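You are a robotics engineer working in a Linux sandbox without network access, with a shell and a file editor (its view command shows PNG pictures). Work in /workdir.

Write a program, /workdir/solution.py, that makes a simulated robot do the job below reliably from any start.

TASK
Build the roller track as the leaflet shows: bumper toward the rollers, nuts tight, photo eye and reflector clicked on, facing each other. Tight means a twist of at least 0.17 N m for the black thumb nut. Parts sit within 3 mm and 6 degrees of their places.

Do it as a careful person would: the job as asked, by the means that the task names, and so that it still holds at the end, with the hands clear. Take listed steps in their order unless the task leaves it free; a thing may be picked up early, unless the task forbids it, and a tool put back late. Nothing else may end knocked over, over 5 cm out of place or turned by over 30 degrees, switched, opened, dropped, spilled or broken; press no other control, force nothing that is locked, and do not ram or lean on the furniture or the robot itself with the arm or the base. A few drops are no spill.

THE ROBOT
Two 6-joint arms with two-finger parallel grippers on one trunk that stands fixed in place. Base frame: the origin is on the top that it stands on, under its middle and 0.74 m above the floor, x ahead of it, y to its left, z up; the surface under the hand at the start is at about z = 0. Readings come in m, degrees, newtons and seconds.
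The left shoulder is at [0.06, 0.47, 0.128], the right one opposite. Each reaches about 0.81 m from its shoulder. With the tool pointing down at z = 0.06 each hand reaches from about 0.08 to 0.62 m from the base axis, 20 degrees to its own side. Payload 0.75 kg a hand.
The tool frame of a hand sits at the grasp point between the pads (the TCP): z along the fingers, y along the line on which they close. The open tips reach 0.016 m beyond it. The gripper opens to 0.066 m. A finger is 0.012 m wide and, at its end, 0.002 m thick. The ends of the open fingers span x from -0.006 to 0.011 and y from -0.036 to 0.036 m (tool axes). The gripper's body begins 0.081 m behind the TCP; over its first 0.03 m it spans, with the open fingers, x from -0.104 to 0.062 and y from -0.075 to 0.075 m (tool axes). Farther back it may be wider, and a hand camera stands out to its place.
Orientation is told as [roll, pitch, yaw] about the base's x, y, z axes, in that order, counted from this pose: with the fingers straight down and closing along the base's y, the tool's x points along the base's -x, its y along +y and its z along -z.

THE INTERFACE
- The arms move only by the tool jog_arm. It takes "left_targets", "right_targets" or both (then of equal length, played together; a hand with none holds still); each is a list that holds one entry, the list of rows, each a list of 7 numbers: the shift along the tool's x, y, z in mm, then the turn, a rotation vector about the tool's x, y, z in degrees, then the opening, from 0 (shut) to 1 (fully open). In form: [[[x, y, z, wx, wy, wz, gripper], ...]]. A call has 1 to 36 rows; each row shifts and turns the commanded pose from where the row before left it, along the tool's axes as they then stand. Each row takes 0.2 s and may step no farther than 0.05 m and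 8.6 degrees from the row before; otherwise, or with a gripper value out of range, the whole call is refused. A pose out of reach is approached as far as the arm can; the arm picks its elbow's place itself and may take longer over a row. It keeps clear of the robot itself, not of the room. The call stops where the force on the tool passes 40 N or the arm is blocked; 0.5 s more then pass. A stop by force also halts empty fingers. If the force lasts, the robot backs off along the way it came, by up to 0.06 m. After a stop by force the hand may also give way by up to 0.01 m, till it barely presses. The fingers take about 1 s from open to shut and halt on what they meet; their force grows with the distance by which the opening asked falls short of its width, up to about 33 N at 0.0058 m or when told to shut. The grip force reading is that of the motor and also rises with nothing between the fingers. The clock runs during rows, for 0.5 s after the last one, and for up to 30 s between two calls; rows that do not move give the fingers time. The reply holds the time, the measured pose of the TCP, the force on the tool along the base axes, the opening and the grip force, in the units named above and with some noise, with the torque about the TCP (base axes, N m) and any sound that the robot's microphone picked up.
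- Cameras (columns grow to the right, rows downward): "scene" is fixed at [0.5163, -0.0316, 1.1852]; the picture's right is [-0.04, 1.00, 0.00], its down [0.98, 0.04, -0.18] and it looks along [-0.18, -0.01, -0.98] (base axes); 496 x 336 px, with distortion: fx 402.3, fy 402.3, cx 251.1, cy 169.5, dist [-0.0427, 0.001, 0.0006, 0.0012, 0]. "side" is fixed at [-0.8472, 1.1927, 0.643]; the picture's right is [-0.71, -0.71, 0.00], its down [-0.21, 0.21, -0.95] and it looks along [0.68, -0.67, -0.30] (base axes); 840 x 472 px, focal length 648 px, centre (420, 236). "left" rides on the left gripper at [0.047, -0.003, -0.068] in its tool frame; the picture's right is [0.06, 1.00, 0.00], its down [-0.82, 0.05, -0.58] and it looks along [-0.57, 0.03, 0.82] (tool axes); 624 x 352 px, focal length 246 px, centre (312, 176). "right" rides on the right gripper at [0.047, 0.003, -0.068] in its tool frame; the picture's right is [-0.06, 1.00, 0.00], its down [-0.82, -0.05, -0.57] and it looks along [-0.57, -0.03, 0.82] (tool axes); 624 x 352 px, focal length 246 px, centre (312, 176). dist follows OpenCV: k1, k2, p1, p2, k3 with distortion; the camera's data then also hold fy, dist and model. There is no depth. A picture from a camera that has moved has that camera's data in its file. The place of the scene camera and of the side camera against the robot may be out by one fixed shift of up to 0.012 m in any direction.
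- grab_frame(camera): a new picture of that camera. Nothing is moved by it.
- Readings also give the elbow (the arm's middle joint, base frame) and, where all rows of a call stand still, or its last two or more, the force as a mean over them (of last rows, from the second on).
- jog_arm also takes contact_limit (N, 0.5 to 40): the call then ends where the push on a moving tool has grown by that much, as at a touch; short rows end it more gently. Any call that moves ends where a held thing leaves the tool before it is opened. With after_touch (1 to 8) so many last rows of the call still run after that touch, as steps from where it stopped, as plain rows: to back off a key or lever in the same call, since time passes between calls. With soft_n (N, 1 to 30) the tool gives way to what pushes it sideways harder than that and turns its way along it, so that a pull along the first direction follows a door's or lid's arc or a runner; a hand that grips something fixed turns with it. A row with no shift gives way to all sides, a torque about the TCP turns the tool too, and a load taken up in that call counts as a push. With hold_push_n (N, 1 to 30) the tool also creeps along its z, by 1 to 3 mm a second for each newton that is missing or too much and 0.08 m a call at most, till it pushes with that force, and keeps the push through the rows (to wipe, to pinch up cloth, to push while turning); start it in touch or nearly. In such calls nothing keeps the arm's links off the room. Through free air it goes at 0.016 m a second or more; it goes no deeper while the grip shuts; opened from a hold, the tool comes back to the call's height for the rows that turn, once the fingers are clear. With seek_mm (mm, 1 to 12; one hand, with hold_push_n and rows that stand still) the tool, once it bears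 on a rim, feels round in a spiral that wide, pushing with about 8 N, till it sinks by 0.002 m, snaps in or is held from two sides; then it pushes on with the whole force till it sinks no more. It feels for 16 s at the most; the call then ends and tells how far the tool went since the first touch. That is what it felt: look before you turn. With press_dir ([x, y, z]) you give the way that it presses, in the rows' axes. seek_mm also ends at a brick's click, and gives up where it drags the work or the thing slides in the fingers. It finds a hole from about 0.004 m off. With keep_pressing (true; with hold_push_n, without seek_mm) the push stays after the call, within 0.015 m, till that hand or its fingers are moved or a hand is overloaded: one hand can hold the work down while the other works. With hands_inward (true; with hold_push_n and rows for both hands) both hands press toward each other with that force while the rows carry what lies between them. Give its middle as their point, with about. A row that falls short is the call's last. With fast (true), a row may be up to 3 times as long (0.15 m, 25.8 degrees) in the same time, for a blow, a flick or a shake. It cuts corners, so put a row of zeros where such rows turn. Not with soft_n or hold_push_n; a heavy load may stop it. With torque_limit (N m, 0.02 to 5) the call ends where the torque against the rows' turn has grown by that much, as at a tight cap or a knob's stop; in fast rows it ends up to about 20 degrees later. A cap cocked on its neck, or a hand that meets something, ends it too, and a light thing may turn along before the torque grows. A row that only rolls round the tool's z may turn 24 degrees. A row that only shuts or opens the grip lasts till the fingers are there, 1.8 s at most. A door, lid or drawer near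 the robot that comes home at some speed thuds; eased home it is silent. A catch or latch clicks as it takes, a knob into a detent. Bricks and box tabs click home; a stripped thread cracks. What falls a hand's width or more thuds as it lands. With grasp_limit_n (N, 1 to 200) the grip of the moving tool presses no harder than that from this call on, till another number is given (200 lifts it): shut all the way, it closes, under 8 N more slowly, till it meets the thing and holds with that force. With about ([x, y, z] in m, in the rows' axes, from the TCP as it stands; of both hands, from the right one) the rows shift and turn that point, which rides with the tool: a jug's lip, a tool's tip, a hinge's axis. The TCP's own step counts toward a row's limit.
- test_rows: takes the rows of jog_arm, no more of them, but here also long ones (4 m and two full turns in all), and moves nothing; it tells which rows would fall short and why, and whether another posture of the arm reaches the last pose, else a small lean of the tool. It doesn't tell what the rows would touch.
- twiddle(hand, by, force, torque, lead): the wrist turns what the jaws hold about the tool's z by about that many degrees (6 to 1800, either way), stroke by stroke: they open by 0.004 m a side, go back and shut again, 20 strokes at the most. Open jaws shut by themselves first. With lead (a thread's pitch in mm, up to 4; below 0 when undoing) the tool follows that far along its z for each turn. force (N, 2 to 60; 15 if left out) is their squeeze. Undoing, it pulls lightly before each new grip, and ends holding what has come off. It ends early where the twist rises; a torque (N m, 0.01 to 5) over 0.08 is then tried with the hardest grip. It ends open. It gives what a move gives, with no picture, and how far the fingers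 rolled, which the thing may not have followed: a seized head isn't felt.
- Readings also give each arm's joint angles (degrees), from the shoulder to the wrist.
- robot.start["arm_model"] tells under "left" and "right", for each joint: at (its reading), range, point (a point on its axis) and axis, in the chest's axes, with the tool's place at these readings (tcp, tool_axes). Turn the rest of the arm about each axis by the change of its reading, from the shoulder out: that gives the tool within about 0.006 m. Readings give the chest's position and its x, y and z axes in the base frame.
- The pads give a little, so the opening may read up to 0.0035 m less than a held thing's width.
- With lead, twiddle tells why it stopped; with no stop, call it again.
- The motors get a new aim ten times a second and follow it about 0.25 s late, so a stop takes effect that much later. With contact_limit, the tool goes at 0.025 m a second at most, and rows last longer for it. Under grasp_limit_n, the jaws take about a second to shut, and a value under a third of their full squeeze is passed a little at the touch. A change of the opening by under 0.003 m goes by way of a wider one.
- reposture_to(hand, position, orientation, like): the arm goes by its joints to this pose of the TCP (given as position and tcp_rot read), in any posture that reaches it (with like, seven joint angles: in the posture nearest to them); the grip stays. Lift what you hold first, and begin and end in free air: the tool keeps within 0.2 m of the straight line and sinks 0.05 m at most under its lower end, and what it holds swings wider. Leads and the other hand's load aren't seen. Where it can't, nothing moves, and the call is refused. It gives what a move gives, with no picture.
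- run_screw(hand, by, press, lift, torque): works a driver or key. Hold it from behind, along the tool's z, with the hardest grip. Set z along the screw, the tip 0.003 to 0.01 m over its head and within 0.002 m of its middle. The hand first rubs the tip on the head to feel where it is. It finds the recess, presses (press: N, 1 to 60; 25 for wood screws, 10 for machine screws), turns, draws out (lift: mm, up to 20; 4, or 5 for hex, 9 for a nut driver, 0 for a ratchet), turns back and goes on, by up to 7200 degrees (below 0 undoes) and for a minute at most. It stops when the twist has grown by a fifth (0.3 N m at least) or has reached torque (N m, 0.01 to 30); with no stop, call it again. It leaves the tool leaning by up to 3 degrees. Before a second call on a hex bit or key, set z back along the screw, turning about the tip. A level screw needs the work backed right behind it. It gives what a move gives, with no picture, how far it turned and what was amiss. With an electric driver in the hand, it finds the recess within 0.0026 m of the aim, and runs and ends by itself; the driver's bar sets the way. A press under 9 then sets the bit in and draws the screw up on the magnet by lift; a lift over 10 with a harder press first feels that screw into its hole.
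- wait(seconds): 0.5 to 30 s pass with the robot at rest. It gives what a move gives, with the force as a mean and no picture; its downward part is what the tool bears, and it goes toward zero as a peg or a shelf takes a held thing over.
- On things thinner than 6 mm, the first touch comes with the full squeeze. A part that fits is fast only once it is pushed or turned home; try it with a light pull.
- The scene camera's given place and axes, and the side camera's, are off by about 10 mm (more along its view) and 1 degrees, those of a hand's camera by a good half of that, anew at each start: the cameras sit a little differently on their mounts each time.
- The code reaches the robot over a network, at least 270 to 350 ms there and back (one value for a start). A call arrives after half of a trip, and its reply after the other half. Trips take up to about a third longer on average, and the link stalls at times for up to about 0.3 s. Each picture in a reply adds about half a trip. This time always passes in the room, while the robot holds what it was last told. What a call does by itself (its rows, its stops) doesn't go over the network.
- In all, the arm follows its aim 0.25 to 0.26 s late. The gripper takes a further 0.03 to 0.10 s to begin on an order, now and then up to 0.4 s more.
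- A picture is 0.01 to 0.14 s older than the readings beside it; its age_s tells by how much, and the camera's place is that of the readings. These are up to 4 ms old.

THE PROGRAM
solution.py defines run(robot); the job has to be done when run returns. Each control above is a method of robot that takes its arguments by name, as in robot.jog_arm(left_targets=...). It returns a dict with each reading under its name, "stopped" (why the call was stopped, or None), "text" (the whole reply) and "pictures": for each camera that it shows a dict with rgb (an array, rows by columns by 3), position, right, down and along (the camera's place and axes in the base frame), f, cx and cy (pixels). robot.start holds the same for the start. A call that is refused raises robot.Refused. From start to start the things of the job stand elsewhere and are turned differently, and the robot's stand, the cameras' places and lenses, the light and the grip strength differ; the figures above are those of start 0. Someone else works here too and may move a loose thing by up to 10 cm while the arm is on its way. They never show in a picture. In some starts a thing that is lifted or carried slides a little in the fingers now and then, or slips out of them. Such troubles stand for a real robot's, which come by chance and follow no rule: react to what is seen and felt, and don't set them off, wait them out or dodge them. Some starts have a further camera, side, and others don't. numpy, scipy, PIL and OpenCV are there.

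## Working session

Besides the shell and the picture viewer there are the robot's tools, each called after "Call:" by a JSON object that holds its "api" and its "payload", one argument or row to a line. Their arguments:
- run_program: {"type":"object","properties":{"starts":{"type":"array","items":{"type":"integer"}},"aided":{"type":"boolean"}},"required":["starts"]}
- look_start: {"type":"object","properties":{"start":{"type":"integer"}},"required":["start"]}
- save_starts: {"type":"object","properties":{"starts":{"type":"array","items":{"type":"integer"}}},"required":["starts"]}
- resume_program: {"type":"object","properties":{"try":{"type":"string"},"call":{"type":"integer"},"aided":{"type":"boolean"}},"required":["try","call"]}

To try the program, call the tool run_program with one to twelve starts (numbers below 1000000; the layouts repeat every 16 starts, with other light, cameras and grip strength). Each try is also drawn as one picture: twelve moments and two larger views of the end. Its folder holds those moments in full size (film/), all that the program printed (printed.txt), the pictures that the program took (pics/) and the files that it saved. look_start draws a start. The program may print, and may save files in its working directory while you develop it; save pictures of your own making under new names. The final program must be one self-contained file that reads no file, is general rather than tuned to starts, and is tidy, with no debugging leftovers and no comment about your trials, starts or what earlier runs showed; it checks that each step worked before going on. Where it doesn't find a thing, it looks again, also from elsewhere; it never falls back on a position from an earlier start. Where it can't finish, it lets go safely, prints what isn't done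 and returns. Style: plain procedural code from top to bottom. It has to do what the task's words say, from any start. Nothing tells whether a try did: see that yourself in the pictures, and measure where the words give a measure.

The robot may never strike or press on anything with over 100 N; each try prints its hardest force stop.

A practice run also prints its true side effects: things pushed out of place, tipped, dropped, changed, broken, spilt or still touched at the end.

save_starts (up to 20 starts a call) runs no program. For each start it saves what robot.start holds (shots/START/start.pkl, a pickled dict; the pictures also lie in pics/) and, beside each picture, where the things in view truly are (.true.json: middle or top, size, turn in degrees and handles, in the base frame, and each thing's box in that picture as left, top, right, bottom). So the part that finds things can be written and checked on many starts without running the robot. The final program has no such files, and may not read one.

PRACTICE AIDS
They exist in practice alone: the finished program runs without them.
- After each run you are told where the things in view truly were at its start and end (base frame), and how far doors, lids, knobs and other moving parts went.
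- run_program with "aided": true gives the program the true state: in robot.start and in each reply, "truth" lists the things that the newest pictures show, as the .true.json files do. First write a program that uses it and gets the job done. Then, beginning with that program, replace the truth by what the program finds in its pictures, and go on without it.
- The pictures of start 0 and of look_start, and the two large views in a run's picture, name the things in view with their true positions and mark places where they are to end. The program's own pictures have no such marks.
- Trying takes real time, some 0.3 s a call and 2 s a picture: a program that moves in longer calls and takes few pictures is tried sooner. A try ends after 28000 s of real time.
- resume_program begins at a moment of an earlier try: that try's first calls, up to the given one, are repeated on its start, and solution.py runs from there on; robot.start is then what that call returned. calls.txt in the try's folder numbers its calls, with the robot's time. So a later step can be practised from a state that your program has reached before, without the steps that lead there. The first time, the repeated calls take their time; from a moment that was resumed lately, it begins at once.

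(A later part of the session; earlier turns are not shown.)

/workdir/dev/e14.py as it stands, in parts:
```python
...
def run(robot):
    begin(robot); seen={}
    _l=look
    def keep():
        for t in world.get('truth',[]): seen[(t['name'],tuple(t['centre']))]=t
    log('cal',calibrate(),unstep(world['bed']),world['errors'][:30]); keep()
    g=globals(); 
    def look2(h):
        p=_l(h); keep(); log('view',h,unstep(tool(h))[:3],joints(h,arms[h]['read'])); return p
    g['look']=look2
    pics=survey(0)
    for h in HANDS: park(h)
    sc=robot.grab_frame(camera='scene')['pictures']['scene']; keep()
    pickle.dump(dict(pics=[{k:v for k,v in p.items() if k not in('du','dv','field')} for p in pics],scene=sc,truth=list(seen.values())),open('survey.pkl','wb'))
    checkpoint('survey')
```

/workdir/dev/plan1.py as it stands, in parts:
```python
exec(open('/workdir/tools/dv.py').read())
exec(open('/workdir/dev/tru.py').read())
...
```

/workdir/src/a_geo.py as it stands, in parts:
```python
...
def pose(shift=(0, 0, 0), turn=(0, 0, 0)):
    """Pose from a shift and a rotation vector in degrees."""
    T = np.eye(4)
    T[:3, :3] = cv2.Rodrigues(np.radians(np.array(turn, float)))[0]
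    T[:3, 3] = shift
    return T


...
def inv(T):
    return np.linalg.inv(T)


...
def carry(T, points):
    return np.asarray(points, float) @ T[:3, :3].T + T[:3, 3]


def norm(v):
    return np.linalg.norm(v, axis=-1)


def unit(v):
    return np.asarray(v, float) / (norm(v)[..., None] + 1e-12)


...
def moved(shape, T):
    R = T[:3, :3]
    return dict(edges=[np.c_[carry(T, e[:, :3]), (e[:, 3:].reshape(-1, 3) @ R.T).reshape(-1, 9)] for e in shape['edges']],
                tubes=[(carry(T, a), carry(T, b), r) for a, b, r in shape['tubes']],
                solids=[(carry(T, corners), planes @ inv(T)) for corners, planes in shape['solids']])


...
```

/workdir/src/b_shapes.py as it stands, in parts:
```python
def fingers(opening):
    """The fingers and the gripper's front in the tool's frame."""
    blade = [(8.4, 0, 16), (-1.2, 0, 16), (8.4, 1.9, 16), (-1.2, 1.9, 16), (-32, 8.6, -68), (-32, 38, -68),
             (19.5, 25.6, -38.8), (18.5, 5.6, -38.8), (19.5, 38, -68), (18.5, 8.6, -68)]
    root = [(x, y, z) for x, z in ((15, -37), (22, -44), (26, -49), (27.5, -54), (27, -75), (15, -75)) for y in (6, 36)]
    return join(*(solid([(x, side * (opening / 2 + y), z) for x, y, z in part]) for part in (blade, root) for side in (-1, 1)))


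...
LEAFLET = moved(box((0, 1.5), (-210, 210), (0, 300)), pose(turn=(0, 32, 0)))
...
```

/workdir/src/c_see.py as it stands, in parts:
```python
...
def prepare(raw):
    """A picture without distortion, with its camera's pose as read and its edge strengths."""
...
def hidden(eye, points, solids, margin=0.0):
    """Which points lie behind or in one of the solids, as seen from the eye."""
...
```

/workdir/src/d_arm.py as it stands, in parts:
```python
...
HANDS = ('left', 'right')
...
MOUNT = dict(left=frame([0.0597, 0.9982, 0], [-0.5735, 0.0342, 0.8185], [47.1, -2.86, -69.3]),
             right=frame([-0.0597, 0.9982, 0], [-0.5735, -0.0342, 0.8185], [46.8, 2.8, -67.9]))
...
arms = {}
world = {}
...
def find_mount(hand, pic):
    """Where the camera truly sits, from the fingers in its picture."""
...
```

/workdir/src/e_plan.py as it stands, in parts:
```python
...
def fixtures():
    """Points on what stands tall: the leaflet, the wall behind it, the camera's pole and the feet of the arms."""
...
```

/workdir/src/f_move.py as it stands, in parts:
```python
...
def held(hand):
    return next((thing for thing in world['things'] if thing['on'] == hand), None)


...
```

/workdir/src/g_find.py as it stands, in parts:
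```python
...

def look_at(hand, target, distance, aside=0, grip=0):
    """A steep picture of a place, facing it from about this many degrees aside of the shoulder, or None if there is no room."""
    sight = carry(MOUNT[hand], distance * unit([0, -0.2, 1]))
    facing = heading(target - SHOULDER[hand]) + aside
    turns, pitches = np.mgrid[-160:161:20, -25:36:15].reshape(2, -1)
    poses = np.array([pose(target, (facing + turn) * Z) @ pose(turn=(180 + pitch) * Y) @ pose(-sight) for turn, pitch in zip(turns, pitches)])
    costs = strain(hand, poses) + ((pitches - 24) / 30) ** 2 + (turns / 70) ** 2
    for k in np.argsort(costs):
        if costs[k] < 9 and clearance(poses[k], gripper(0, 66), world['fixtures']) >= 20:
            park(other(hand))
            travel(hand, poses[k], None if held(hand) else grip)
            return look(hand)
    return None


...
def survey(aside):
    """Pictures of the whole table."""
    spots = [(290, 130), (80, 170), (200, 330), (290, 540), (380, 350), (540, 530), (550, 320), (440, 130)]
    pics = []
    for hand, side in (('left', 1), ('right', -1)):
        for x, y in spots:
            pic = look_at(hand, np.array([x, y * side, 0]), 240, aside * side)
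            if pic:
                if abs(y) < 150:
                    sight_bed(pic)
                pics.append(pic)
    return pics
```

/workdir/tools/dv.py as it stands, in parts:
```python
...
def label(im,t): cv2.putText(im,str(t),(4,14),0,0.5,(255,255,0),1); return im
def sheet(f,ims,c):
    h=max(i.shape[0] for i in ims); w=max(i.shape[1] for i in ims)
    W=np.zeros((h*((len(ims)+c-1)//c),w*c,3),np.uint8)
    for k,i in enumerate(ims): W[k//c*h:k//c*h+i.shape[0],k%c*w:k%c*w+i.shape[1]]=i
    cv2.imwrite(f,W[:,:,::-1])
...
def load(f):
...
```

Call:
{"api": "run_program", "payload": {
  "starts": [16,17,18,19,20,21,22,23,24,25,26,27],
  "aided": true
}}

```text
start 16: the program ran to its end; ended at 120 s after 54 calls; force stops 0; side effects: none; picture: runs/017_start16/film.png
truly, at the start (base frame, m): roller track bed middle [0.335, -0.007, 0.033], turned 9.0 degrees; white bearing strip middle [0.426, 0.314, 0.018], turned 178.0 degrees; teal guide rail middle [0.36, 0.393, 0.014], turned 0.0 degrees; white bearing strip middle [0.458, 0.251, 0.018], turned 0.0 degrees; teal guide rail middle [0.36, 0.348, 0.014], turned 0.0 degrees; steel roller middle [0.275, -0.299, 0.018], turned -110.0 degrees; steel roller middle [0.201, -0.189, 0.01], turned 85.0 degrees; steel roller middle [0.573, -0.467, 0.01], turned 151.0 degrees; steel roller middle [0.371, -0.295, 0.018], turned 0.0 degrees; steel roller middle [0.56, -0.332, 0.01], turned -57.0 degrees; steel roller middle [0.446, -0.519, 0.01], turned -173.0 degrees; orange brake roller middle [0.074, -0.285, 0.01], turned 172.0 degrees; orange brake roller middle [0.411, -0.171, 0.014], turned 178.0 degrees; yellow end stop middle [0.426, 0.208, 0.034], turned -90.0 degrees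; black thumb nut middle [0.206, -0.469, 0.007], turned 162.0 degrees; black thumb nut middle [0.321, -0.222, 0.015], turned -150.0 degrees
truly, at the end (base frame, m): roller track bed middle [0.335, -0.007, 0.033], turned 9.0 degrees; white bearing strip middle [0.426, 0.314, 0.018], turned 178.0 degrees; teal guide rail middle [0.36, 0.393, 0.014], turned 0.0 degrees; white bearing strip middle [0.458, 0.251, 0.018], turned 0.0 degrees; teal guide rail middle [0.36, 0.348, 0.014], turned 0.0 degrees; steel roller middle [0.275, -0.299, 0.018], turned -110.0 degrees; steel roller middle [0.201, -0.189, 0.01], turned 85.0 degrees; steel roller middle [0.573, -0.467, 0.01], turned 151.0 degrees; steel roller middle [0.371, -0.295, 0.018], turned 0.0 degrees; steel roller middle [0.56, -0.332, 0.01], turned -57.0 degrees; steel roller middle [0.446, -0.519, 0.01], turned -173.0 degrees; orange brake roller middle [0.074, -0.285, 0.01], turned 172.0 degrees; orange brake roller middle [0.411, -0.171, 0.014], turned 178.0 degrees; yellow end stop middle [0.426, 0.208, 0.034], turned -90.0 degrees; black thumb nut middle [0.206, -0.469, 0.007], turned 162.0 degrees; black thumb nut middle [0.321, -0.222, 0.015], turned -150.0 degrees

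start 17: the program ran to its end; ended at 124 s after 55 calls; force stops 0; side effects: none; picture: runs/017_start17/film.png
truly, at the start (base frame, m): roller track bed middle [0.306, 0.015, 0.033], turned 17.0 degrees; white bearing strip middle [0.449, 0.503, 0.01], turned 0.0 degrees; teal guide rail middle [0.397, 0.416, 0.014], turned 5.0 degrees; white bearing strip middle [0.326, 0.275, 0.018], turned 0.0 degrees; teal guide rail middle [0.327, 0.365, 0.014], turned 0.0 degrees; steel roller middle [0.077, -0.304, 0.01], turned 42.0 degrees; steel roller middle [0.262, -0.311, 0.018], turned 0.0 degrees; steel roller middle [0.224, -0.172, 0.01], turned -87.0 degrees; steel roller middle [0.376, -0.311, 0.018], turned 0.0 degrees; steel roller middle [0.605, -0.249, 0.01], turned -173.0 degrees; steel roller middle [0.287, -0.505, 0.01], turned 99.0 degrees; orange brake roller middle [0.3, -0.311, 0.018], turned 0.0 degrees; orange brake roller middle [0.452, -0.31, 0.018], turned 0.0 degrees; yellow end stop middle [0.392, 0.225, 0.034], turned -90.0 degrees; black thumb nut middle [0.171, -0.352, 0.007], turned 37.0 degrees; black thumb nut middle [0.504, -0.336, 0.015], turned 112.0 degrees
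truly, at the end (base frame, m): roller track bed middle [0.306, 0.015, 0.033], turned 17.0 degrees; white bearing strip middle [0.449, 0.503, 0.01], turned 0.0 degrees; teal guide rail middle [0.397, 0.416, 0.014], turned 5.0 degrees; white bearing strip middle [0.326, 0.275, 0.018], turned 0.0 degrees; teal guide rail middle [0.327, 0.365, 0.014], turned 0.0 degrees; steel roller middle [0.077, -0.304, 0.01], turned 42.0 degrees; steel roller middle [0.262, -0.311, 0.018], turned 0.0 degrees; steel roller middle [0.224, -0.172, 0.01], turned -87.0 degrees; steel roller middle [0.376, -0.311, 0.018], turned 0.0 degrees; steel roller middle [0.605, -0.249, 0.01], turned -173.0 degrees; steel roller middle [0.287, -0.505, 0.01], turned 99.0 degrees; orange brake roller middle [0.3, -0.311, 0.018], turned 0.0 degrees; orange brake roller middle [0.452, -0.31, 0.018], turned 0.0 degrees; yellow end stop middle [0.392, 0.225, 0.034], turned -90.0 degrees; black thumb nut middle [0.171, -0.352, 0.007], turned 37.0 degrees; black thumb nut middle [0.504, -0.336, 0.015], turned 112.0 degrees

start 18: the program ran to its end; ended at 154 s after 59 calls; force stops 0; side effects: none; picture: runs/017_start18/film.png
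truly, at the start (base frame, m): roller track bed middle [0.28, 0.054, 0.033], turned 180.0 degrees; white bearing strip middle [0.302, 0.363, 0.018], turned 0.0 degrees; teal guide rail middle [0.309, 0.551, 0.006], turned -16.0 degrees; white bearing strip middle [0.302, 0.318, 0.018], turned 0.0 degrees; teal guide rail middle [0.342, 0.416, 0.014], turned 4.0 degrees; steel roller middle [0.025, -0.129, 0.01], turned -91.0 degrees; steel roller middle [0.354, -0.108, 0.01], turned 109.0 degrees; steel roller middle [0.283, -0.244, 0.018], turned 0.0 degrees; steel roller middle [0.462, -0.424, 0.01], turned -89.0 degrees; steel roller middle [0.359, -0.244, 0.018], turned 0.0 degrees; steel roller middle [0.435, -0.244, 0.018], turned 0.0 degrees; orange brake roller middle [0.557, -0.323, 0.01], turned 30.0 degrees; orange brake roller middle [0.397, -0.244, 0.018], turned 0.0 degrees; yellow end stop middle [0.368, 0.268, 0.034], turned -90.0 degrees; black thumb nut middle [0.271, -0.459, 0.007], turned 92.0 degrees; black thumb nut middle [0.186, -0.38, 0.015], turned -16.0 degrees
truly, at the end (base frame, m): roller track bed middle [0.28, 0.054, 0.033], turned 180.0 degrees; white bearing strip middle [0.302, 0.363, 0.018], turned 0.0 degrees; teal guide rail middle [0.309, 0.551, 0.006], turned -16.0 degrees; white bearing strip middle [0.302, 0.318, 0.018], turned 0.0 degrees; teal guide rail middle [0.342, 0.416, 0.014], turned 4.0 degrees; steel roller middle [0.025, -0.129, 0.01], turned -91.0 degrees; steel roller middle [0.354, -0.108, 0.01], turned 109.0 degrees; steel roller middle [0.283, -0.244, 0.018], turned 0.0 degrees; steel roller middle [0.462, -0.424, 0.01], turned -89.0 degrees; steel roller middle [0.359, -0.244, 0.018], turned 0.0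 degrees; steel roller middle [0.435, -0.244, 0.018], turned 0.0 degrees; orange brake roller middle [0.557, -0.323, 0.01], turned 30.0 degrees; orange brake roller middle [0.397, -0.244, 0.018], turned 0.0 degrees; yellow end stop middle [0.368, 0.268, 0.034], turned -90.0 degrees; black thumb nut middle [0.271, -0.459, 0.007], turned 92.0 degrees; black thumb nut middle [0.186, -0.38, 0.015], turned -16.0 degrees

start 19: the program ran to its end; ended at 121 s after 54 calls; force stops 0; side effects: none; picture: runs/017_start19/film.png
truly, at the start (base frame, m): roller track bed middle [0.311, -0.02, 0.033], turned -91.0 degrees; white bearing strip middle [0.383, 0.34, 0.018], turned 178.0 degrees; teal guide rail middle [0.352, 0.403, 0.014], turned 0.0 degrees; white bearing strip middle [0.318, 0.499, 0.01], turned -8.0 degrees; teal guide rail middle [0.322, 0.262, 0.014], turned -1.0 degrees; steel roller middle [0.219, -0.294, 0.018], turned 0.0 degrees; steel roller middle [0.257, -0.294, 0.018], turned 0.0 degrees; steel roller middle [0.275, -0.474, 0.01], turned 77.0 degrees; steel roller middle [0.379, -0.463, 0.015], turned 176.0 degrees; steel roller middle [0.409, -0.294, 0.018], turned 0.0 degrees; steel roller middle [0.629, -0.354, 0.01], turned 2.0 degrees; orange brake roller middle [0.295, -0.294, 0.018], turned 0.0 degrees; orange brake roller middle [0.087, -0.186, 0.01], turned 129.0 degrees; yellow end stop middle [0.418, 0.218, 0.034], turned -90.0 degrees; black thumb nut middle [0.537, -0.458, 0.007], turned 23.0 degrees; black thumb nut middle [0.568, -0.327, 0.007], turned -130.0 degrees
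truly, at the end (base frame, m): roller track bed middle [0.311, -0.02, 0.033], turned -91.0 degrees; white bearing strip middle [0.383, 0.34, 0.018], turned 178.0 degrees; teal guide rail middle [0.352, 0.403, 0.014], turned 0.0 degrees; white bearing strip middle [0.318, 0.499, 0.01], turned -8.0 degrees; teal guide rail middle [0.322, 0.262, 0.014], turned -1.0 degrees; steel roller middle [0.219, -0.294, 0.018], turned 0.0 degrees; steel roller middle [0.257, -0.294, 0.018], turned 0.0 degrees; steel roller middle [0.275, -0.474, 0.01], turned 77.0 degrees; steel roller middle [0.379, -0.463, 0.015], turned 176.0 degrees; steel roller middle [0.409, -0.294, 0.018], turned 0.0 degrees; steel roller middle [0.629, -0.354, 0.01], turned 2.0 degrees; orange brake roller middle [0.295, -0.294, 0.018], turned 0.0 degrees; orange brake roller middle [0.087, -0.186, 0.01], turned 129.0 degrees; yellow end stop middle [0.418, 0.218, 0.034], turned -90.0 degrees; black thumb nut middle [0.537, -0.458, 0.007], turned 23.0 degrees; black thumb nut middle [0.568, -0.327, 0.007], turned -130.0 degrees

start 20: the program ran to its end; ended at 100 s after 48 calls; force stops 0; side effects: none; picture: runs/017_start20/film.png
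truly, at the start (base frame, m): roller track bed middle [0.265, -0.066, 0.033], turned -90.0 degrees; white bearing strip middle [0.306, 0.251, 0.018], turned -1.0 degrees; teal guide rail middle [0.307, 0.341, 0.014], turned -1.0 degrees; white bearing strip middle [0.382, 0.438, 0.01], turned 1.0 degrees; teal guide rail middle [0.234, 0.382, 0.006], turned 180.0 degrees; steel roller middle [-0.015, -0.223, 0.01], turned -172.0 degrees; steel roller middle [0.327, -0.587, 0.01], turned -122.0 degrees; steel roller middle [0.428, -0.036, 0.01], turned -19.0 degrees; steel roller middle [0.321, -0.344, 0.018], turned 0.0 degrees; steel roller middle [0.359, -0.344, 0.018], turned 0.0 degrees; steel roller middle [0.435, -0.344, 0.018], turned 0.0 degrees; orange brake roller middle [0.245, -0.344, 0.018], turned 0.0 degrees; orange brake roller middle [0.397, -0.344, 0.018], turned 0.0 degrees; yellow end stop middle [0.371, 0.155, 0.034], turned -91.0 degrees; black thumb nut middle [0.281, -0.49, 0.008], turned -73.0 degrees; black thumb nut middle [0.213, -0.45, 0.015], turned 141.0 degrees
truly, at the end (base frame, m): roller track bed middle [0.265, -0.066, 0.033], turned -90.0 degrees; white bearing strip middle [0.306, 0.251, 0.018], turned -1.0 degrees; teal guide rail middle [0.307, 0.341, 0.014], turned -1.0 degrees; white bearing strip middle [0.382, 0.438, 0.01], turned 1.0 degrees; teal guide rail middle [0.234, 0.382, 0.006], turned 180.0 degrees; steel roller middle [-0.015, -0.223, 0.01], turned -172.0 degrees; steel roller middle [0.327, -0.587, 0.01], turned -122.0 degrees; steel roller middle [0.428, -0.036, 0.01], turned -19.0 degrees; steel roller middle [0.321, -0.344, 0.018], turned 0.0 degrees; steel roller middle [0.359, -0.344, 0.018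], turned 0.0 degrees; steel roller middle [0.435, -0.344, 0.018], turned 0.0 degrees; orange brake roller middle [0.245, -0.344, 0.018], turned 0.0 degrees; orange brake roller middle [0.397, -0.344, 0.018], turned 0.0 degrees; yellow end stop middle [0.371, 0.155, 0.034], turned -91.0 degrees; black thumb nut middle [0.281, -0.49, 0.008], turned -73.0 degrees; black thumb nut middle [0.213, -0.45, 0.015], turned 141.0 degrees

start 21: the program ran to its end; ended at 119 s after 53 calls; force stops 0; side effects: none; picture: runs/017_start21/film.png
truly, at the start (base frame, m): roller track bed middle [0.312, -0.024, 0.033], turned -88.0 degrees; white bearing strip middle [0.351, 0.325, 0.018], turned -3.0 degrees; teal guide rail middle [0.357, 0.483, 0.011], turned 147.0 degrees; white bearing strip middle [0.349, 0.28, 0.018], turned -3.0 degrees; teal guide rail middle [0.104, 0.238, 0.006], turned -96.0 degrees; steel roller middle [0.15, 0.007, 0.01], turned 1.0 degrees; steel roller middle [0.257, -0.294, 0.018], turned 0.0 degrees; steel roller middle [0.382, -0.497, 0.01], turned -65.0 degrees; steel roller middle [0.114, -0.32, 0.01], turned -137.0 degrees; steel roller middle [0.409, -0.294, 0.018], turned 0.0 degrees; steel roller middle [0.487, 0.064, 0.01], turned -169.0 degrees; orange brake roller middle [0.65, -0.433, 0.01], turned -13.0 degrees; orange brake roller middle [0.447, -0.294, 0.018], turned 0.0 degrees; yellow end stop middle [0.411, 0.226, 0.034], turned -93.0 degrees; black thumb nut middle [0.311, -0.227, 0.015], turned -53.0 degrees; black thumb nut middle [0.22, -0.443, 0.011], turned -8.0 degrees
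truly, at the end (base frame, m): roller track bed middle [0.312, -0.024, 0.033], turned -88.0 degrees; white bearing strip middle [0.351, 0.325, 0.018], turned -3.0 degrees; teal guide rail middle [0.357, 0.483, 0.011], turned 147.0 degrees; white bearing strip middle [0.349, 0.28, 0.018], turned -3.0 degrees; teal guide rail middle [0.104, 0.238, 0.006], turned -96.0 degrees; steel roller middle [0.15, 0.007, 0.01], turned 1.0 degrees; steel roller middle [0.257, -0.294, 0.018], turned 0.0 degrees; steel roller middle [0.382, -0.497, 0.01], turned -65.0 degrees; steel roller middle [0.114, -0.32, 0.01], turned -137.0 degrees; steel roller middle [0.409, -0.294, 0.018], turned 0.0 degrees; steel roller middle [0.487, 0.064, 0.01], turned -169.0 degrees; orange brake roller middle [0.65, -0.433, 0.01], turned -13.0 degrees; orange brake roller middle [0.447, -0.294, 0.018], turned 0.0 degrees; yellow end stop middle [0.411, 0.226, 0.034], turned -93.0 degrees; black thumb nut middle [0.311, -0.227, 0.015], turned -53.0 degrees; black thumb nut middle [0.22, -0.443, 0.011], turned -8.0 degrees

start 22: the program ran to its end; ended at 135 s after 55 calls; force stops 0; side effects: none; picture: runs/017_start22/film.png
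truly, at the start (base frame, m): roller track bed middle [0.338, 0.04, 0.033], turned 5.0 degrees; white bearing strip middle [0.352, 0.313, 0.018], turned 0.0 degrees; teal guide rail middle [0.352, 0.403, 0.014], turned 0.0 degrees; white bearing strip middle [0.402, 0.271, 0.018], turned 1.0 degrees; teal guide rail middle [0.352, 0.358, 0.014], turned 0.0 degrees; steel roller middle [0.066, -0.235, 0.01], turned -11.0 degrees; steel roller middle [0.26, -0.278, 0.018], turned 1.0 degrees; steel roller middle [0.25, -0.497, 0.01], turned -92.0 degrees; steel roller middle [0.147, -0.243, 0.01], turned 18.0 degrees; steel roller middle [0.412, -0.276, 0.018], turned 1.0 degrees; steel roller middle [0.488, -0.276, 0.018], turned 1.0 degrees; orange brake roller middle [0.298, -0.278, 0.018], turned 1.0 degrees; orange brake roller middle [0.45, -0.276, 0.018], turned 1.0 degrees; yellow end stop middle [0.418, 0.218, 0.034], turned -90.0 degrees; black thumb nut middle [0.372, -0.475, 0.007], turned 65.0 degrees; black thumb nut middle [0.494, -0.371, 0.015], turned 79.0 degrees
truly, at the end (base frame, m): roller track bed middle [0.338, 0.04, 0.033], turned 5.0 degrees; white bearing strip middle [0.352, 0.313, 0.018], turned 0.0 degrees; teal guide rail middle [0.352, 0.403, 0.014], turned 0.0 degrees; white bearing strip middle [0.402, 0.271, 0.018], turned 1.0 degrees; teal guide rail middle [0.352, 0.358, 0.014], turned 0.0 degrees; steel roller middle [0.066, -0.235, 0.01], turned -11.0 degrees; steel roller middle [0.26, -0.278, 0.018], turned 1.0 degrees; steel roller middle [0.25, -0.497, 0.01], turned -92.0 degrees; steel roller middle [0.147, -0.243, 0.01], turned 18.0 degrees; steel roller middle [0.412, -0.276, 0.018], turned 1.0 degrees; steel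 roller middle [0.488, -0.276, 0.018], turned 1.0 degrees; orange brake roller middle [0.298, -0.278, 0.018], turned 1.0 degrees; orange brake roller middle [0.45, -0.276, 0.018], turned 1.0 degrees; yellow end stop middle [0.418, 0.218, 0.034], turned -90.0 degrees; black thumb nut middle [0.372, -0.475, 0.007], turned 65.0 degrees; black thumb nut middle [0.494, -0.371, 0.015], turned 79.0 degrees

start 23: the program ran to its end; ended at 126 s after 55 calls; force stops 0; side effects: none; picture: runs/017_start23/film.png
truly, at the start (base frame, m): roller track bed middle [0.256, 0.045, 0.033], turned -87.0 degrees; white bearing strip middle [0.306, 0.387, 0.018], turned 4.0 degrees; teal guide rail middle [0.347, 0.545, 0.011], turned -159.0 degrees; white bearing strip middle [0.308, 0.35, 0.018], turned 1.0 degrees; teal guide rail middle [0.305, 0.44, 0.014], turned 1.0 degrees; steel roller middle [0.135, -0.318, 0.016], turned 101.0 degrees; steel roller middle [0.249, -0.451, 0.01], turned 178.0 degrees; steel roller middle [0.21, -0.212, 0.019], turned -169.0 degrees; steel roller middle [0.321, -0.244, 0.018], turned 0.0 degrees; steel roller middle [0.414, -0.455, 0.01], turned -90.0 degrees; steel roller middle [0.435, -0.244, 0.018], turned 0.0 degrees; orange brake roller middle [-0.01, -0.19, 0.01], turned 39.0 degrees; orange brake roller middle [0.397, -0.244, 0.018], turned 0.0 degrees; yellow end stop middle [0.375, 0.302, 0.034], turned -89.0 degrees; black thumb nut middle [0.092, -0.102, 0.007], turned 40.0 degrees; black thumb nut middle [0.267, -0.32, 0.015], turned -34.0 degrees
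truly, at the end (base frame, m): roller track bed middle [0.256, 0.045, 0.033], turned -87.0 degrees; white bearing strip middle [0.306, 0.387, 0.018], turned 4.0 degrees; teal guide rail middle [0.347, 0.545, 0.011], turned -159.0 degrees; white bearing strip middle [0.308, 0.35, 0.018], turned 1.0 degrees; teal guide rail middle [0.305, 0.44, 0.014], turned 1.0 degrees; steel roller middle [0.135, -0.318, 0.016], turned 101.0 degrees; steel roller middle [0.249, -0.451, 0.01], turned 178.0 degrees; steel roller middle [0.21, -0.212, 0.019], turned -169.0 degrees; steel roller middle [0.321, -0.244, 0.018], turned 0.0 degrees; steel roller middle [0.414, -0.455, 0.01], turned -90.0 degrees; steel roller middle [0.435, -0.244, 0.018], turned 0.0 degrees; orange brake roller middle [-0.01, -0.19, 0.01], turned 39.0 degrees; orange brake roller middle [0.397, -0.244, 0.018], turned 0.0 degrees; yellow end stop middle [0.375, 0.302, 0.034], turned -89.0 degrees; black thumb nut middle [0.092, -0.102, 0.007], turned 40.0 degrees; black thumb nut middle [0.267, -0.32, 0.015], turned -34.0 degrees

start 24: the program ran to its end; ended at 120 s after 54 calls; force stops 0; side effects: none; picture: runs/017_start24/film.png
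truly, at the start (base frame, m): roller track bed middle [0.297, -0.017, 0.033], turned -88.0 degrees; white bearing strip middle [0.349, 0.307, 0.018], turned 1.0 degrees; teal guide rail middle [0.314, 0.478, 0.006], turned -168.0 degrees; white bearing strip middle [0.35, 0.262, 0.018], turned 1.0 degrees; teal guide rail middle [0.302, 0.371, 0.014], turned -8.0 degrees; steel roller middle [0.296, -0.511, 0.01], turned -5.0 degrees; steel roller middle [0.064, -0.26, 0.01], turned 152.0 degrees; steel roller middle [0.333, -0.294, 0.018], turned 0.0 degrees; steel roller middle [0.371, -0.294, 0.018], turned 0.0 degrees; steel roller middle [0.406, -0.522, 0.01], turned 113.0 degrees; steel roller middle [0.639, -0.39, 0.01], turned -87.0 degrees; orange brake roller middle [0.138, -0.215, 0.01], turned -180.0 degrees; orange brake roller middle [0.447, -0.294, 0.018], turned 0.0 degrees; yellow end stop middle [0.417, 0.214, 0.034], turned -89.0 degrees; black thumb nut middle [0.256, -0.349, 0.015], turned -53.0 degrees; black thumb nut middle [0.481, -0.132, 0.007], turned -21.0 degrees
truly, at the end (base frame, m): roller track bed middle [0.297, -0.017, 0.033], turned -88.0 degrees; white bearing strip middle [0.349, 0.307, 0.018], turned 1.0 degrees; teal guide rail middle [0.314, 0.478, 0.006], turned -168.0 degrees; white bearing strip middle [0.35, 0.262, 0.018], turned 1.0 degrees; teal guide rail middle [0.302, 0.371, 0.014], turned -8.0 degrees; steel roller middle [0.296, -0.511, 0.01], turned -5.0 degrees; steel roller middle [0.064, -0.26, 0.01], turned 152.0 degrees; steel roller middle [0.333, -0.294, 0.018], turned 0.0 degrees; steel roller middle [0.371, -0.294, 0.018], turned 0.0 degrees; steel roller middle [0.406, -0.522, 0.01], turned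 113.0 degrees; steel roller middle [0.639, -0.39, 0.01], turned -87.0 degrees; orange brake roller middle [0.138, -0.215, 0.01], turned -180.0 degrees; orange brake roller middle [0.447, -0.294, 0.018], turned 0.0 degrees; yellow end stop middle [0.417, 0.214, 0.034], turned -89.0 degrees; black thumb nut middle [0.256, -0.349, 0.015], turned -53.0 degrees; black thumb nut middle [0.481, -0.132, 0.007], turned -21.0 degrees

start 25: the program ran to its end; ended at 122 s after 55 calls; force stops 0; side effects: none; picture: runs/017_start25/film.png
truly, at the start (base frame, m): roller track bed middle [0.303, -0.006, 0.033], turned -91.0 degrees; white bearing strip middle [0.352, 0.313, 0.018], turned 0.0 degrees; teal guide rail middle [0.352, 0.403, 0.014], turned 0.0 degrees; white bearing strip middle [0.412, 0.498, 0.01], turned 6.0 degrees; teal guide rail middle [0.352, 0.358, 0.014], turned 0.0 degrees; steel roller middle [0.096, -0.187, 0.01], turned 40.0 degrees; steel roller middle [0.25, -0.462, 0.015], turned -166.0 degrees; steel roller middle [0.386, -0.479, 0.01], turned -78.0 degrees; steel roller middle [0.371, -0.294, 0.018], turned 0.0 degrees; steel roller middle [0.409, -0.294, 0.018], turned 0.0 degrees; steel roller middle [0.485, -0.294, 0.018], turned 0.0 degrees; orange brake roller middle [0.295, -0.294, 0.018], turned 0.0 degrees; orange brake roller middle [0.438, -0.41, 0.018], turned 87.0 degrees; yellow end stop middle [0.418, 0.218, 0.034], turned -90.0 degrees; black thumb nut middle [0.245, -0.323, 0.015], turned -102.0 degrees; black thumb nut middle [0.622, -0.332, 0.007], turned -167.0 degrees
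truly, at the end (base frame, m): roller track bed middle [0.303, -0.006, 0.033], turned -91.0 degrees; white bearing strip middle [0.352, 0.313, 0.018], turned 0.0 degrees; teal guide rail middle [0.352, 0.403, 0.014], turned 0.0 degrees; white bearing strip middle [0.412, 0.498, 0.01], turned 6.0 degrees; teal guide rail middle [0.352, 0.358, 0.014], turned 0.0 degrees; steel roller middle [0.096, -0.187, 0.01], turned 40.0 degrees; steel roller middle [0.25, -0.462, 0.015], turned -166.0 degrees; steel roller middle [0.386, -0.479, 0.01], turned -78.0 degrees; steel roller middle [0.371, -0.294, 0.018], turned 0.0 degrees; steel roller middle [0.409, -0.294, 0.018], turned 0.0 degrees; steel roller middle [0.485, -0.294, 0.018], turned 0.0 degrees; orange brake roller middle [0.295, -0.294, 0.018], turned 0.0 degrees; orange brake roller middle [0.438, -0.41, 0.018], turned 87.0 degrees; yellow end stop middle [0.418, 0.218, 0.034], turned -90.0 degrees; black thumb nut middle [0.245, -0.323, 0.015], turned -102.0 degrees; black thumb nut middle [0.622, -0.332, 0.007], turned -167.0 degrees

start 26: the program ran to its end; ended at 127 s after 56 calls; force stops 0; side effects: none; picture: runs/017_start26/film.png
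truly, at the start (base frame, m): roller track bed middle [0.312, -0.061, 0.033], turned -92.0 degrees; white bearing strip middle [0.432, 0.275, 0.018], turned 171.0 degrees; teal guide rail middle [0.358, 0.445, 0.006], turned -25.0 degrees; white bearing strip middle [0.352, 0.218, 0.018], turned 0.0 degrees; teal guide rail middle [0.17, 0.087, 0.006], turned 90.0 degrees; steel roller middle [0.219, -0.344, 0.018], turned 0.0 degrees; steel roller middle [0.616, -0.493, 0.01], turned -95.0 degrees; steel roller middle [0.101, -0.3, 0.01], turned 175.0 degrees; steel roller middle [0.371, -0.344, 0.018], turned 0.0 degrees; steel roller middle [0.409, -0.344, 0.018], turned 0.0 degrees; steel roller middle [0.485, -0.344, 0.018], turned 0.0 degrees; orange brake roller middle [0.295, -0.344, 0.018], turned 0.0 degrees; orange brake roller middle [0.447, -0.344, 0.018], turned 0.0 degrees; yellow end stop middle [0.418, 0.168, 0.034], turned -90.0 degrees; black thumb nut middle [0.616, -0.298, 0.007], turned -20.0 degrees; black thumb nut middle [0.294, -0.513, 0.007], turned -101.0 degrees
truly, at the end (base frame, m): roller track bed middle [0.312, -0.061, 0.033], turned -92.0 degrees; white bearing strip middle [0.432, 0.275, 0.018], turned 171.0 degrees; teal guide rail middle [0.358, 0.445, 0.006], turned -25.0 degrees; white bearing strip middle [0.352, 0.218, 0.018], turned 0.0 degrees; teal guide rail middle [0.17, 0.087, 0.006], turned 90.0 degrees; steel roller middle [0.219, -0.344, 0.018], turned 0.0 degrees; steel roller middle [0.616, -0.493, 0.01], turned -95.0 degrees; steel roller middle [0.101, -0.3, 0.01], turned 175.0 degrees; steel roller middle [0.371, -0.344, 0.018], turned 0.0 degrees; steel roller middle [0.409, -0.344, 0.018], turned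 0.0 degrees; steel roller middle [0.485, -0.344, 0.018], turned 0.0 degrees; orange brake roller middle [0.295, -0.344, 0.018], turned 0.0 degrees; orange brake roller middle [0.447, -0.344, 0.018], turned 0.0 degrees; yellow end stop middle [0.418, 0.168, 0.034], turned -90.0 degrees; black thumb nut middle [0.616, -0.298, 0.007], turned -20.0 degrees; black thumb nut middle [0.294, -0.513, 0.007], turned -101.0 degrees

start 27: the program ran to its end; ended at 124 s after 54 calls; force stops 0; side effects: none; picture: runs/017_start27/film.png
truly, at the start (base frame, m): roller track bed middle [0.317, -0.03, 0.033], turned -90.0 degrees; white bearing strip middle [0.352, 0.313, 0.018], turned 0.0 degrees; teal guide rail middle [0.352, 0.403, 0.014], turned 0.0 degrees; white bearing strip middle [0.352, 0.268, 0.018], turned 0.0 degrees; teal guide rail middle [0.3, 0.505, 0.006], turned 158.0 degrees; steel roller middle [0.218, -0.392, 0.018], turned -1.0 degrees; steel roller middle [0.133, -0.164, 0.01], turned -168.0 degrees; steel roller middle [0.333, -0.294, 0.018], turned 0.0 degrees; steel roller middle [0.371, -0.294, 0.018], turned 0.0 degrees; steel roller middle [0.536, -0.205, 0.01], turned -173.0 degrees; steel roller middle [0.491, -0.463, 0.015], turned 172.0 degrees; orange brake roller middle [0.295, -0.294, 0.018], turned 0.0 degrees; orange brake roller middle [0.447, -0.294, 0.018], turned 0.0 degrees; yellow end stop middle [0.418, 0.218, 0.034], turned -90.0 degrees; black thumb nut middle [0.334, -0.46, 0.007], turned 145.0 degrees; black thumb nut middle [0.563, -0.276, 0.007], turned -126.0 degrees
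truly, at the end (base frame, m): roller track bed middle [0.317, -0.03, 0.033], turned -90.0 degrees; white bearing strip middle [0.352, 0.313, 0.018], turned 0.0 degrees; teal guide rail middle [0.352, 0.403, 0.014], turned 0.0 degrees; white bearing strip middle [0.352, 0.268, 0.018], turned 0.0 degrees; teal guide rail middle [0.3, 0.505, 0.006], turned 158.0 degrees; steel roller middle [0.218, -0.392, 0.018], turned -1.0 degrees; steel roller middle [0.133, -0.164, 0.01], turned -168.0 degrees; steel roller middle [0.333, -0.294, 0.018], turned 0.0 degrees; steel roller middle [0.371, -0.294, 0.018], turned 0.0 degrees; steel roller middle [0.536, -0.205, 0.01], turned -173.0 degrees; steel roller middle [0.491, -0.463, 0.015], turned 172.0 degrees; orange brake roller middle [0.295, -0.294, 0.018], turned 0.0 degrees; orange brake roller middle [0.447, -0.294, 0.018], turned 0.0 degrees; yellow end stop middle [0.418, 0.218, 0.034], turned -90.0 degrees; black thumb nut middle [0.334, -0.46, 0.007], turned 145.0 degrees; black thumb nut middle [0.563, -0.276, 0.007], turned -126.0 degrees
```

```bash
cd /workdir; for s in 16 17 18 19 20 21 22 23 24 25 26 27; do echo $s $(grep -c view runs/017_start$s/log.txt) $(grep ' cal ' runs/017_start$s/log.txt | cut -c1-70) $(grep '>' runs/017_start$s/log.txt | wc -l); done; grep -h '>' runs/017*/log.txt | head -5; cat > dev/sv.py <<'E'
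exec(open('/workdir/tools/dv.py').read())
def loadsv(s):
    d=glob.glob(f'/workdir/runs/0[12]*_start{s}/survey.pkl')[-1]; D=pickle.load(open(d,'rb')); a,w,n=pickle.load(open(d.replace('survey.pkl','ck_survey.pkl'),'rb')); arms.update(a); world.update(w)
    P=[]
    for p in D['pics']:
        q=prepare(dict(rgb=p['rgb'],f=p['f'],cx=p['centre'][0]+.5,cy=p['centre'][1]+.5,right=[1,0,0],along=[0,0,1],position=[0,0,0])); q.update(p); P.append(q)
    return P,D
E
cat > /tmp/s.py <<'E'
exec(open('/workdir/dev/sv.py').read())
P,D=loadsv(sys.argv[1]); sheet('v/a.png',[label(cv2.resize(p['rgb'],None,fx=.8,fy=.8,interpolation=cv2.INTER_AREA),k) for k,p in enumerate(P)],4)
E
python /tmp/s.py 20
```

```text
16 16 [19 57s] cal True [321.37 -10.07 0. 0. 0. 9.44] [ 1.5 - 0
17 16 [20 60s] cal True [296.49 13.68 0. 0. 0. 16.87] [ 0.41 0
18 16 [24 84s] cal True [295.34 50.79 0. 0. 0. 179.62] [ 0.59 - 0
19 16 [19 56s] cal True [312.47 -4.4 0. -0. -0. -90.4 ] [ 0.38 0
20 16 [12 31s] cal False [ 264.03 -138.34 0. 0. 0. 88.34] [ 0
21 16 [18 52s] cal True [318.2 -12.94 0. 0. 0. -88.65] [ 1.33 - 0
22 16 [20 68s] cal True [322.97 35.73 0. 0. 0. 4.95] [ 0.8 0
23 16 [20 58s] cal True [258.17 55.53 0. 0. 0. -87.97] [ 0.22 0
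24 16 [19 56s] cal True [297.54 -1.84 0. 0. 0. -88.11] [ 0.48 - 0
25 16 [20 60s] cal True [304.91 7.61 0. -0. -0. -91.42] [-0.61 - 0
26 16 [21 61s] cal True [313.05 -51.36 0. -0. -0. -92.24] [ 0.79 - 0
27 16 [19 58s] cal True [315.54 -16.22 0. 0. 0. -89.32] [ 0.9 - 0
```

View /workdir/v/a.png

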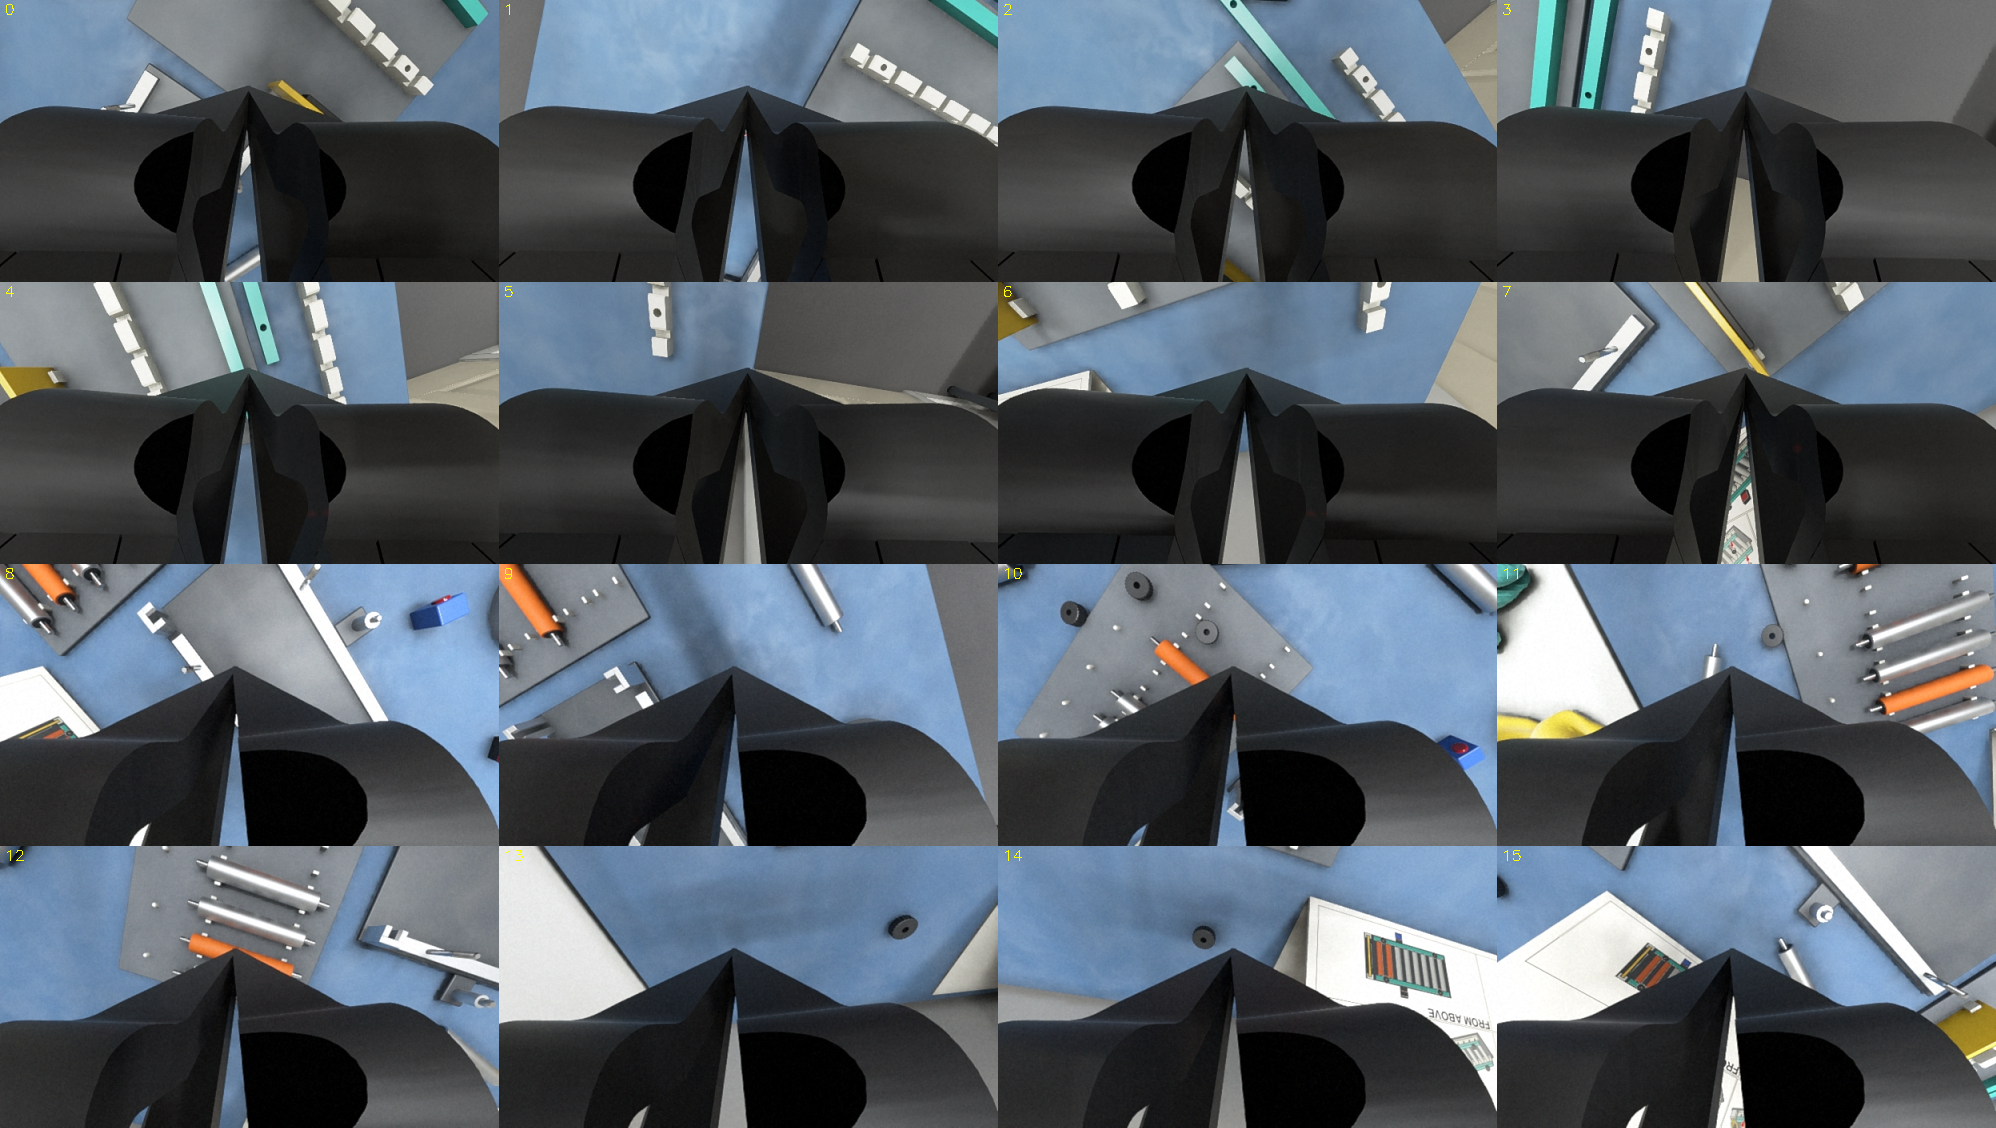

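```bash
cd /workdir; cat > /tmp/s.py <<'E'
exec(open('/workdir/tools/dv.py').read())
ims=[]
for s in (4,7,10):
    st=pickle.load(open(f'shots/{s}/start.pkl','rb'))
    for h in HANDS:
        arms[h]=dict(opening=st[h+'_opening']*1000); p=prepare(st['pictures'][h]); m=find_mount(h,p)
        sol=moved(fingers(arms[h]['opening']),inv(arms[h]['mount']))['solids']
        v,u=np.mgrid[:352:4,:624:4].reshape(2,-1); pts=np.c_[(np.c_[u,v]-p['centre'])/p['f'],np.ones(len(u))]*200
        hid=hidden(np.zeros(3),pts,sol,0.6); im=(255*(p['rgb']/255)**.6).astype(np.uint8); im[v[hid],u[hid]]=(255,0,0); ims.append(im)
sheet('v/a.png',ims,3)
E
python /tmp/s.py
```

```text
(no output)
```

View /workdir/v/a.png

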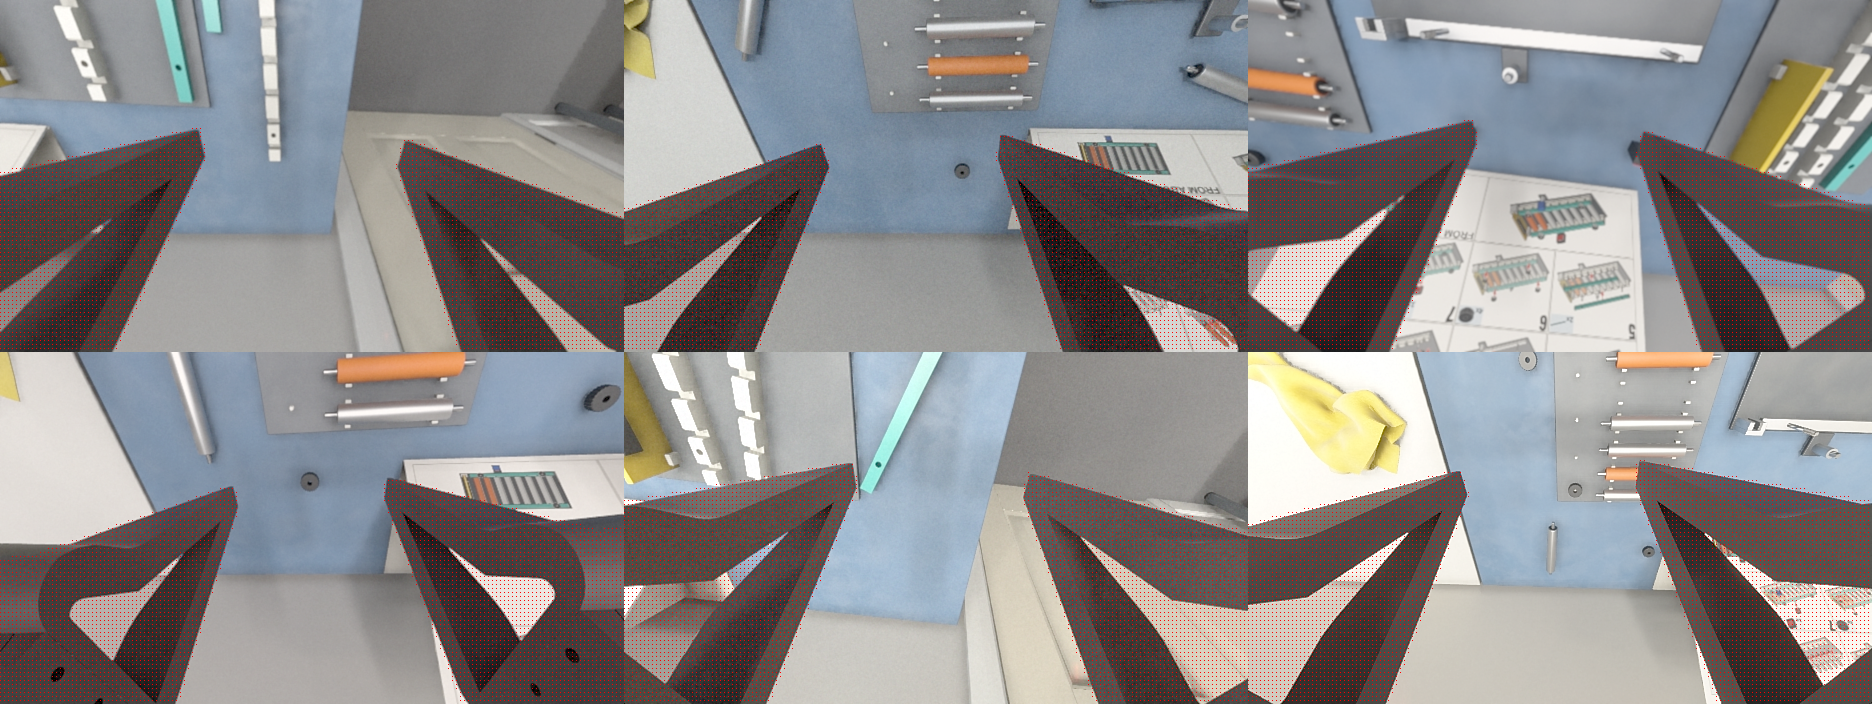

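```bash
cd /workdir; python - <<'E'
s=open('src/g_find.py').read()
s=s.replace("def look_at(hand, target, distance, aside=0, grip=0):","def look_at(hand, target, distance, aside=0):").replace("None if held(hand) else grip","None if held(hand) else 66").replace("unit([0, -0.2, 1])","unit([0, -0.1, 1])").replace("((pitches - 24) / 30)","((pitches - 28) / 30)")
s=s.replace("spots = [(290, 130), (80, 170), (200, 330), (290, 540), (380, 350), (540, 530), (550, 320), (440, 130)]","spots = [(290, 110), (110, 80), (50, 270), (230, 310), (270, 540), (400, 370), (510, 540), (570, 340), (440, 160)]").replace("240, aside * side","290, aside * side")
open('src/g_find.py','w').write(s)
E
cat > /tmp/s.py <<'E'
exec(open('/workdir/tools/dv.py').read())
ims=[]
for lx,ly,aside in ((480,0,0),(560,60,0),(480,0,70)):
    world.update(errors=np.zeros(33),pole=np.array([500,0,1200.]),leaflet=pose((lx,ly,0)),things=[]); world['fixtures']=fixtures()
    y,x=np.mgrid[-620:620:5,-60:700:5]; cells=np.c_[x.ravel(),y.ravel(),10+0*x.ravel()]; cnt=np.zeros(len(cells))
    def park(h): pass
    def travel(h,T,g):
        global cnt
        C=T@MOUNT[h]; L=carry(inv(C),cells); px=246*L[:,:2]/np.maximum(L[:,2:],1)
        ok=(L[:,2]>10)&(abs(px[:,0])<297)&(abs(px[:,1])<161)&(norm(L)<420)&~hidden(np.zeros(3),L,moved(fingers(66),inv(MOUNT[h]))['solids'],4)&~hidden(C[:3,3],cells,moved(LEAFLET,world['leaflet'])['solids'],1)
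        cnt+=ok
    def look(h): return None
    survey(aside)
    im=np.array([(255,0,0),(255,200,0),(0,200,0),(0,120,0)],np.uint8)[cnt.clip(0,3).astype(int)].reshape(*x.shape,3); ims.append(cv2.resize(im,None,fx=2,fy=2,interpolation=0))
sheet('v/a.png',ims,3)
E
python /tmp/s.py
```

```text
(no output)
```

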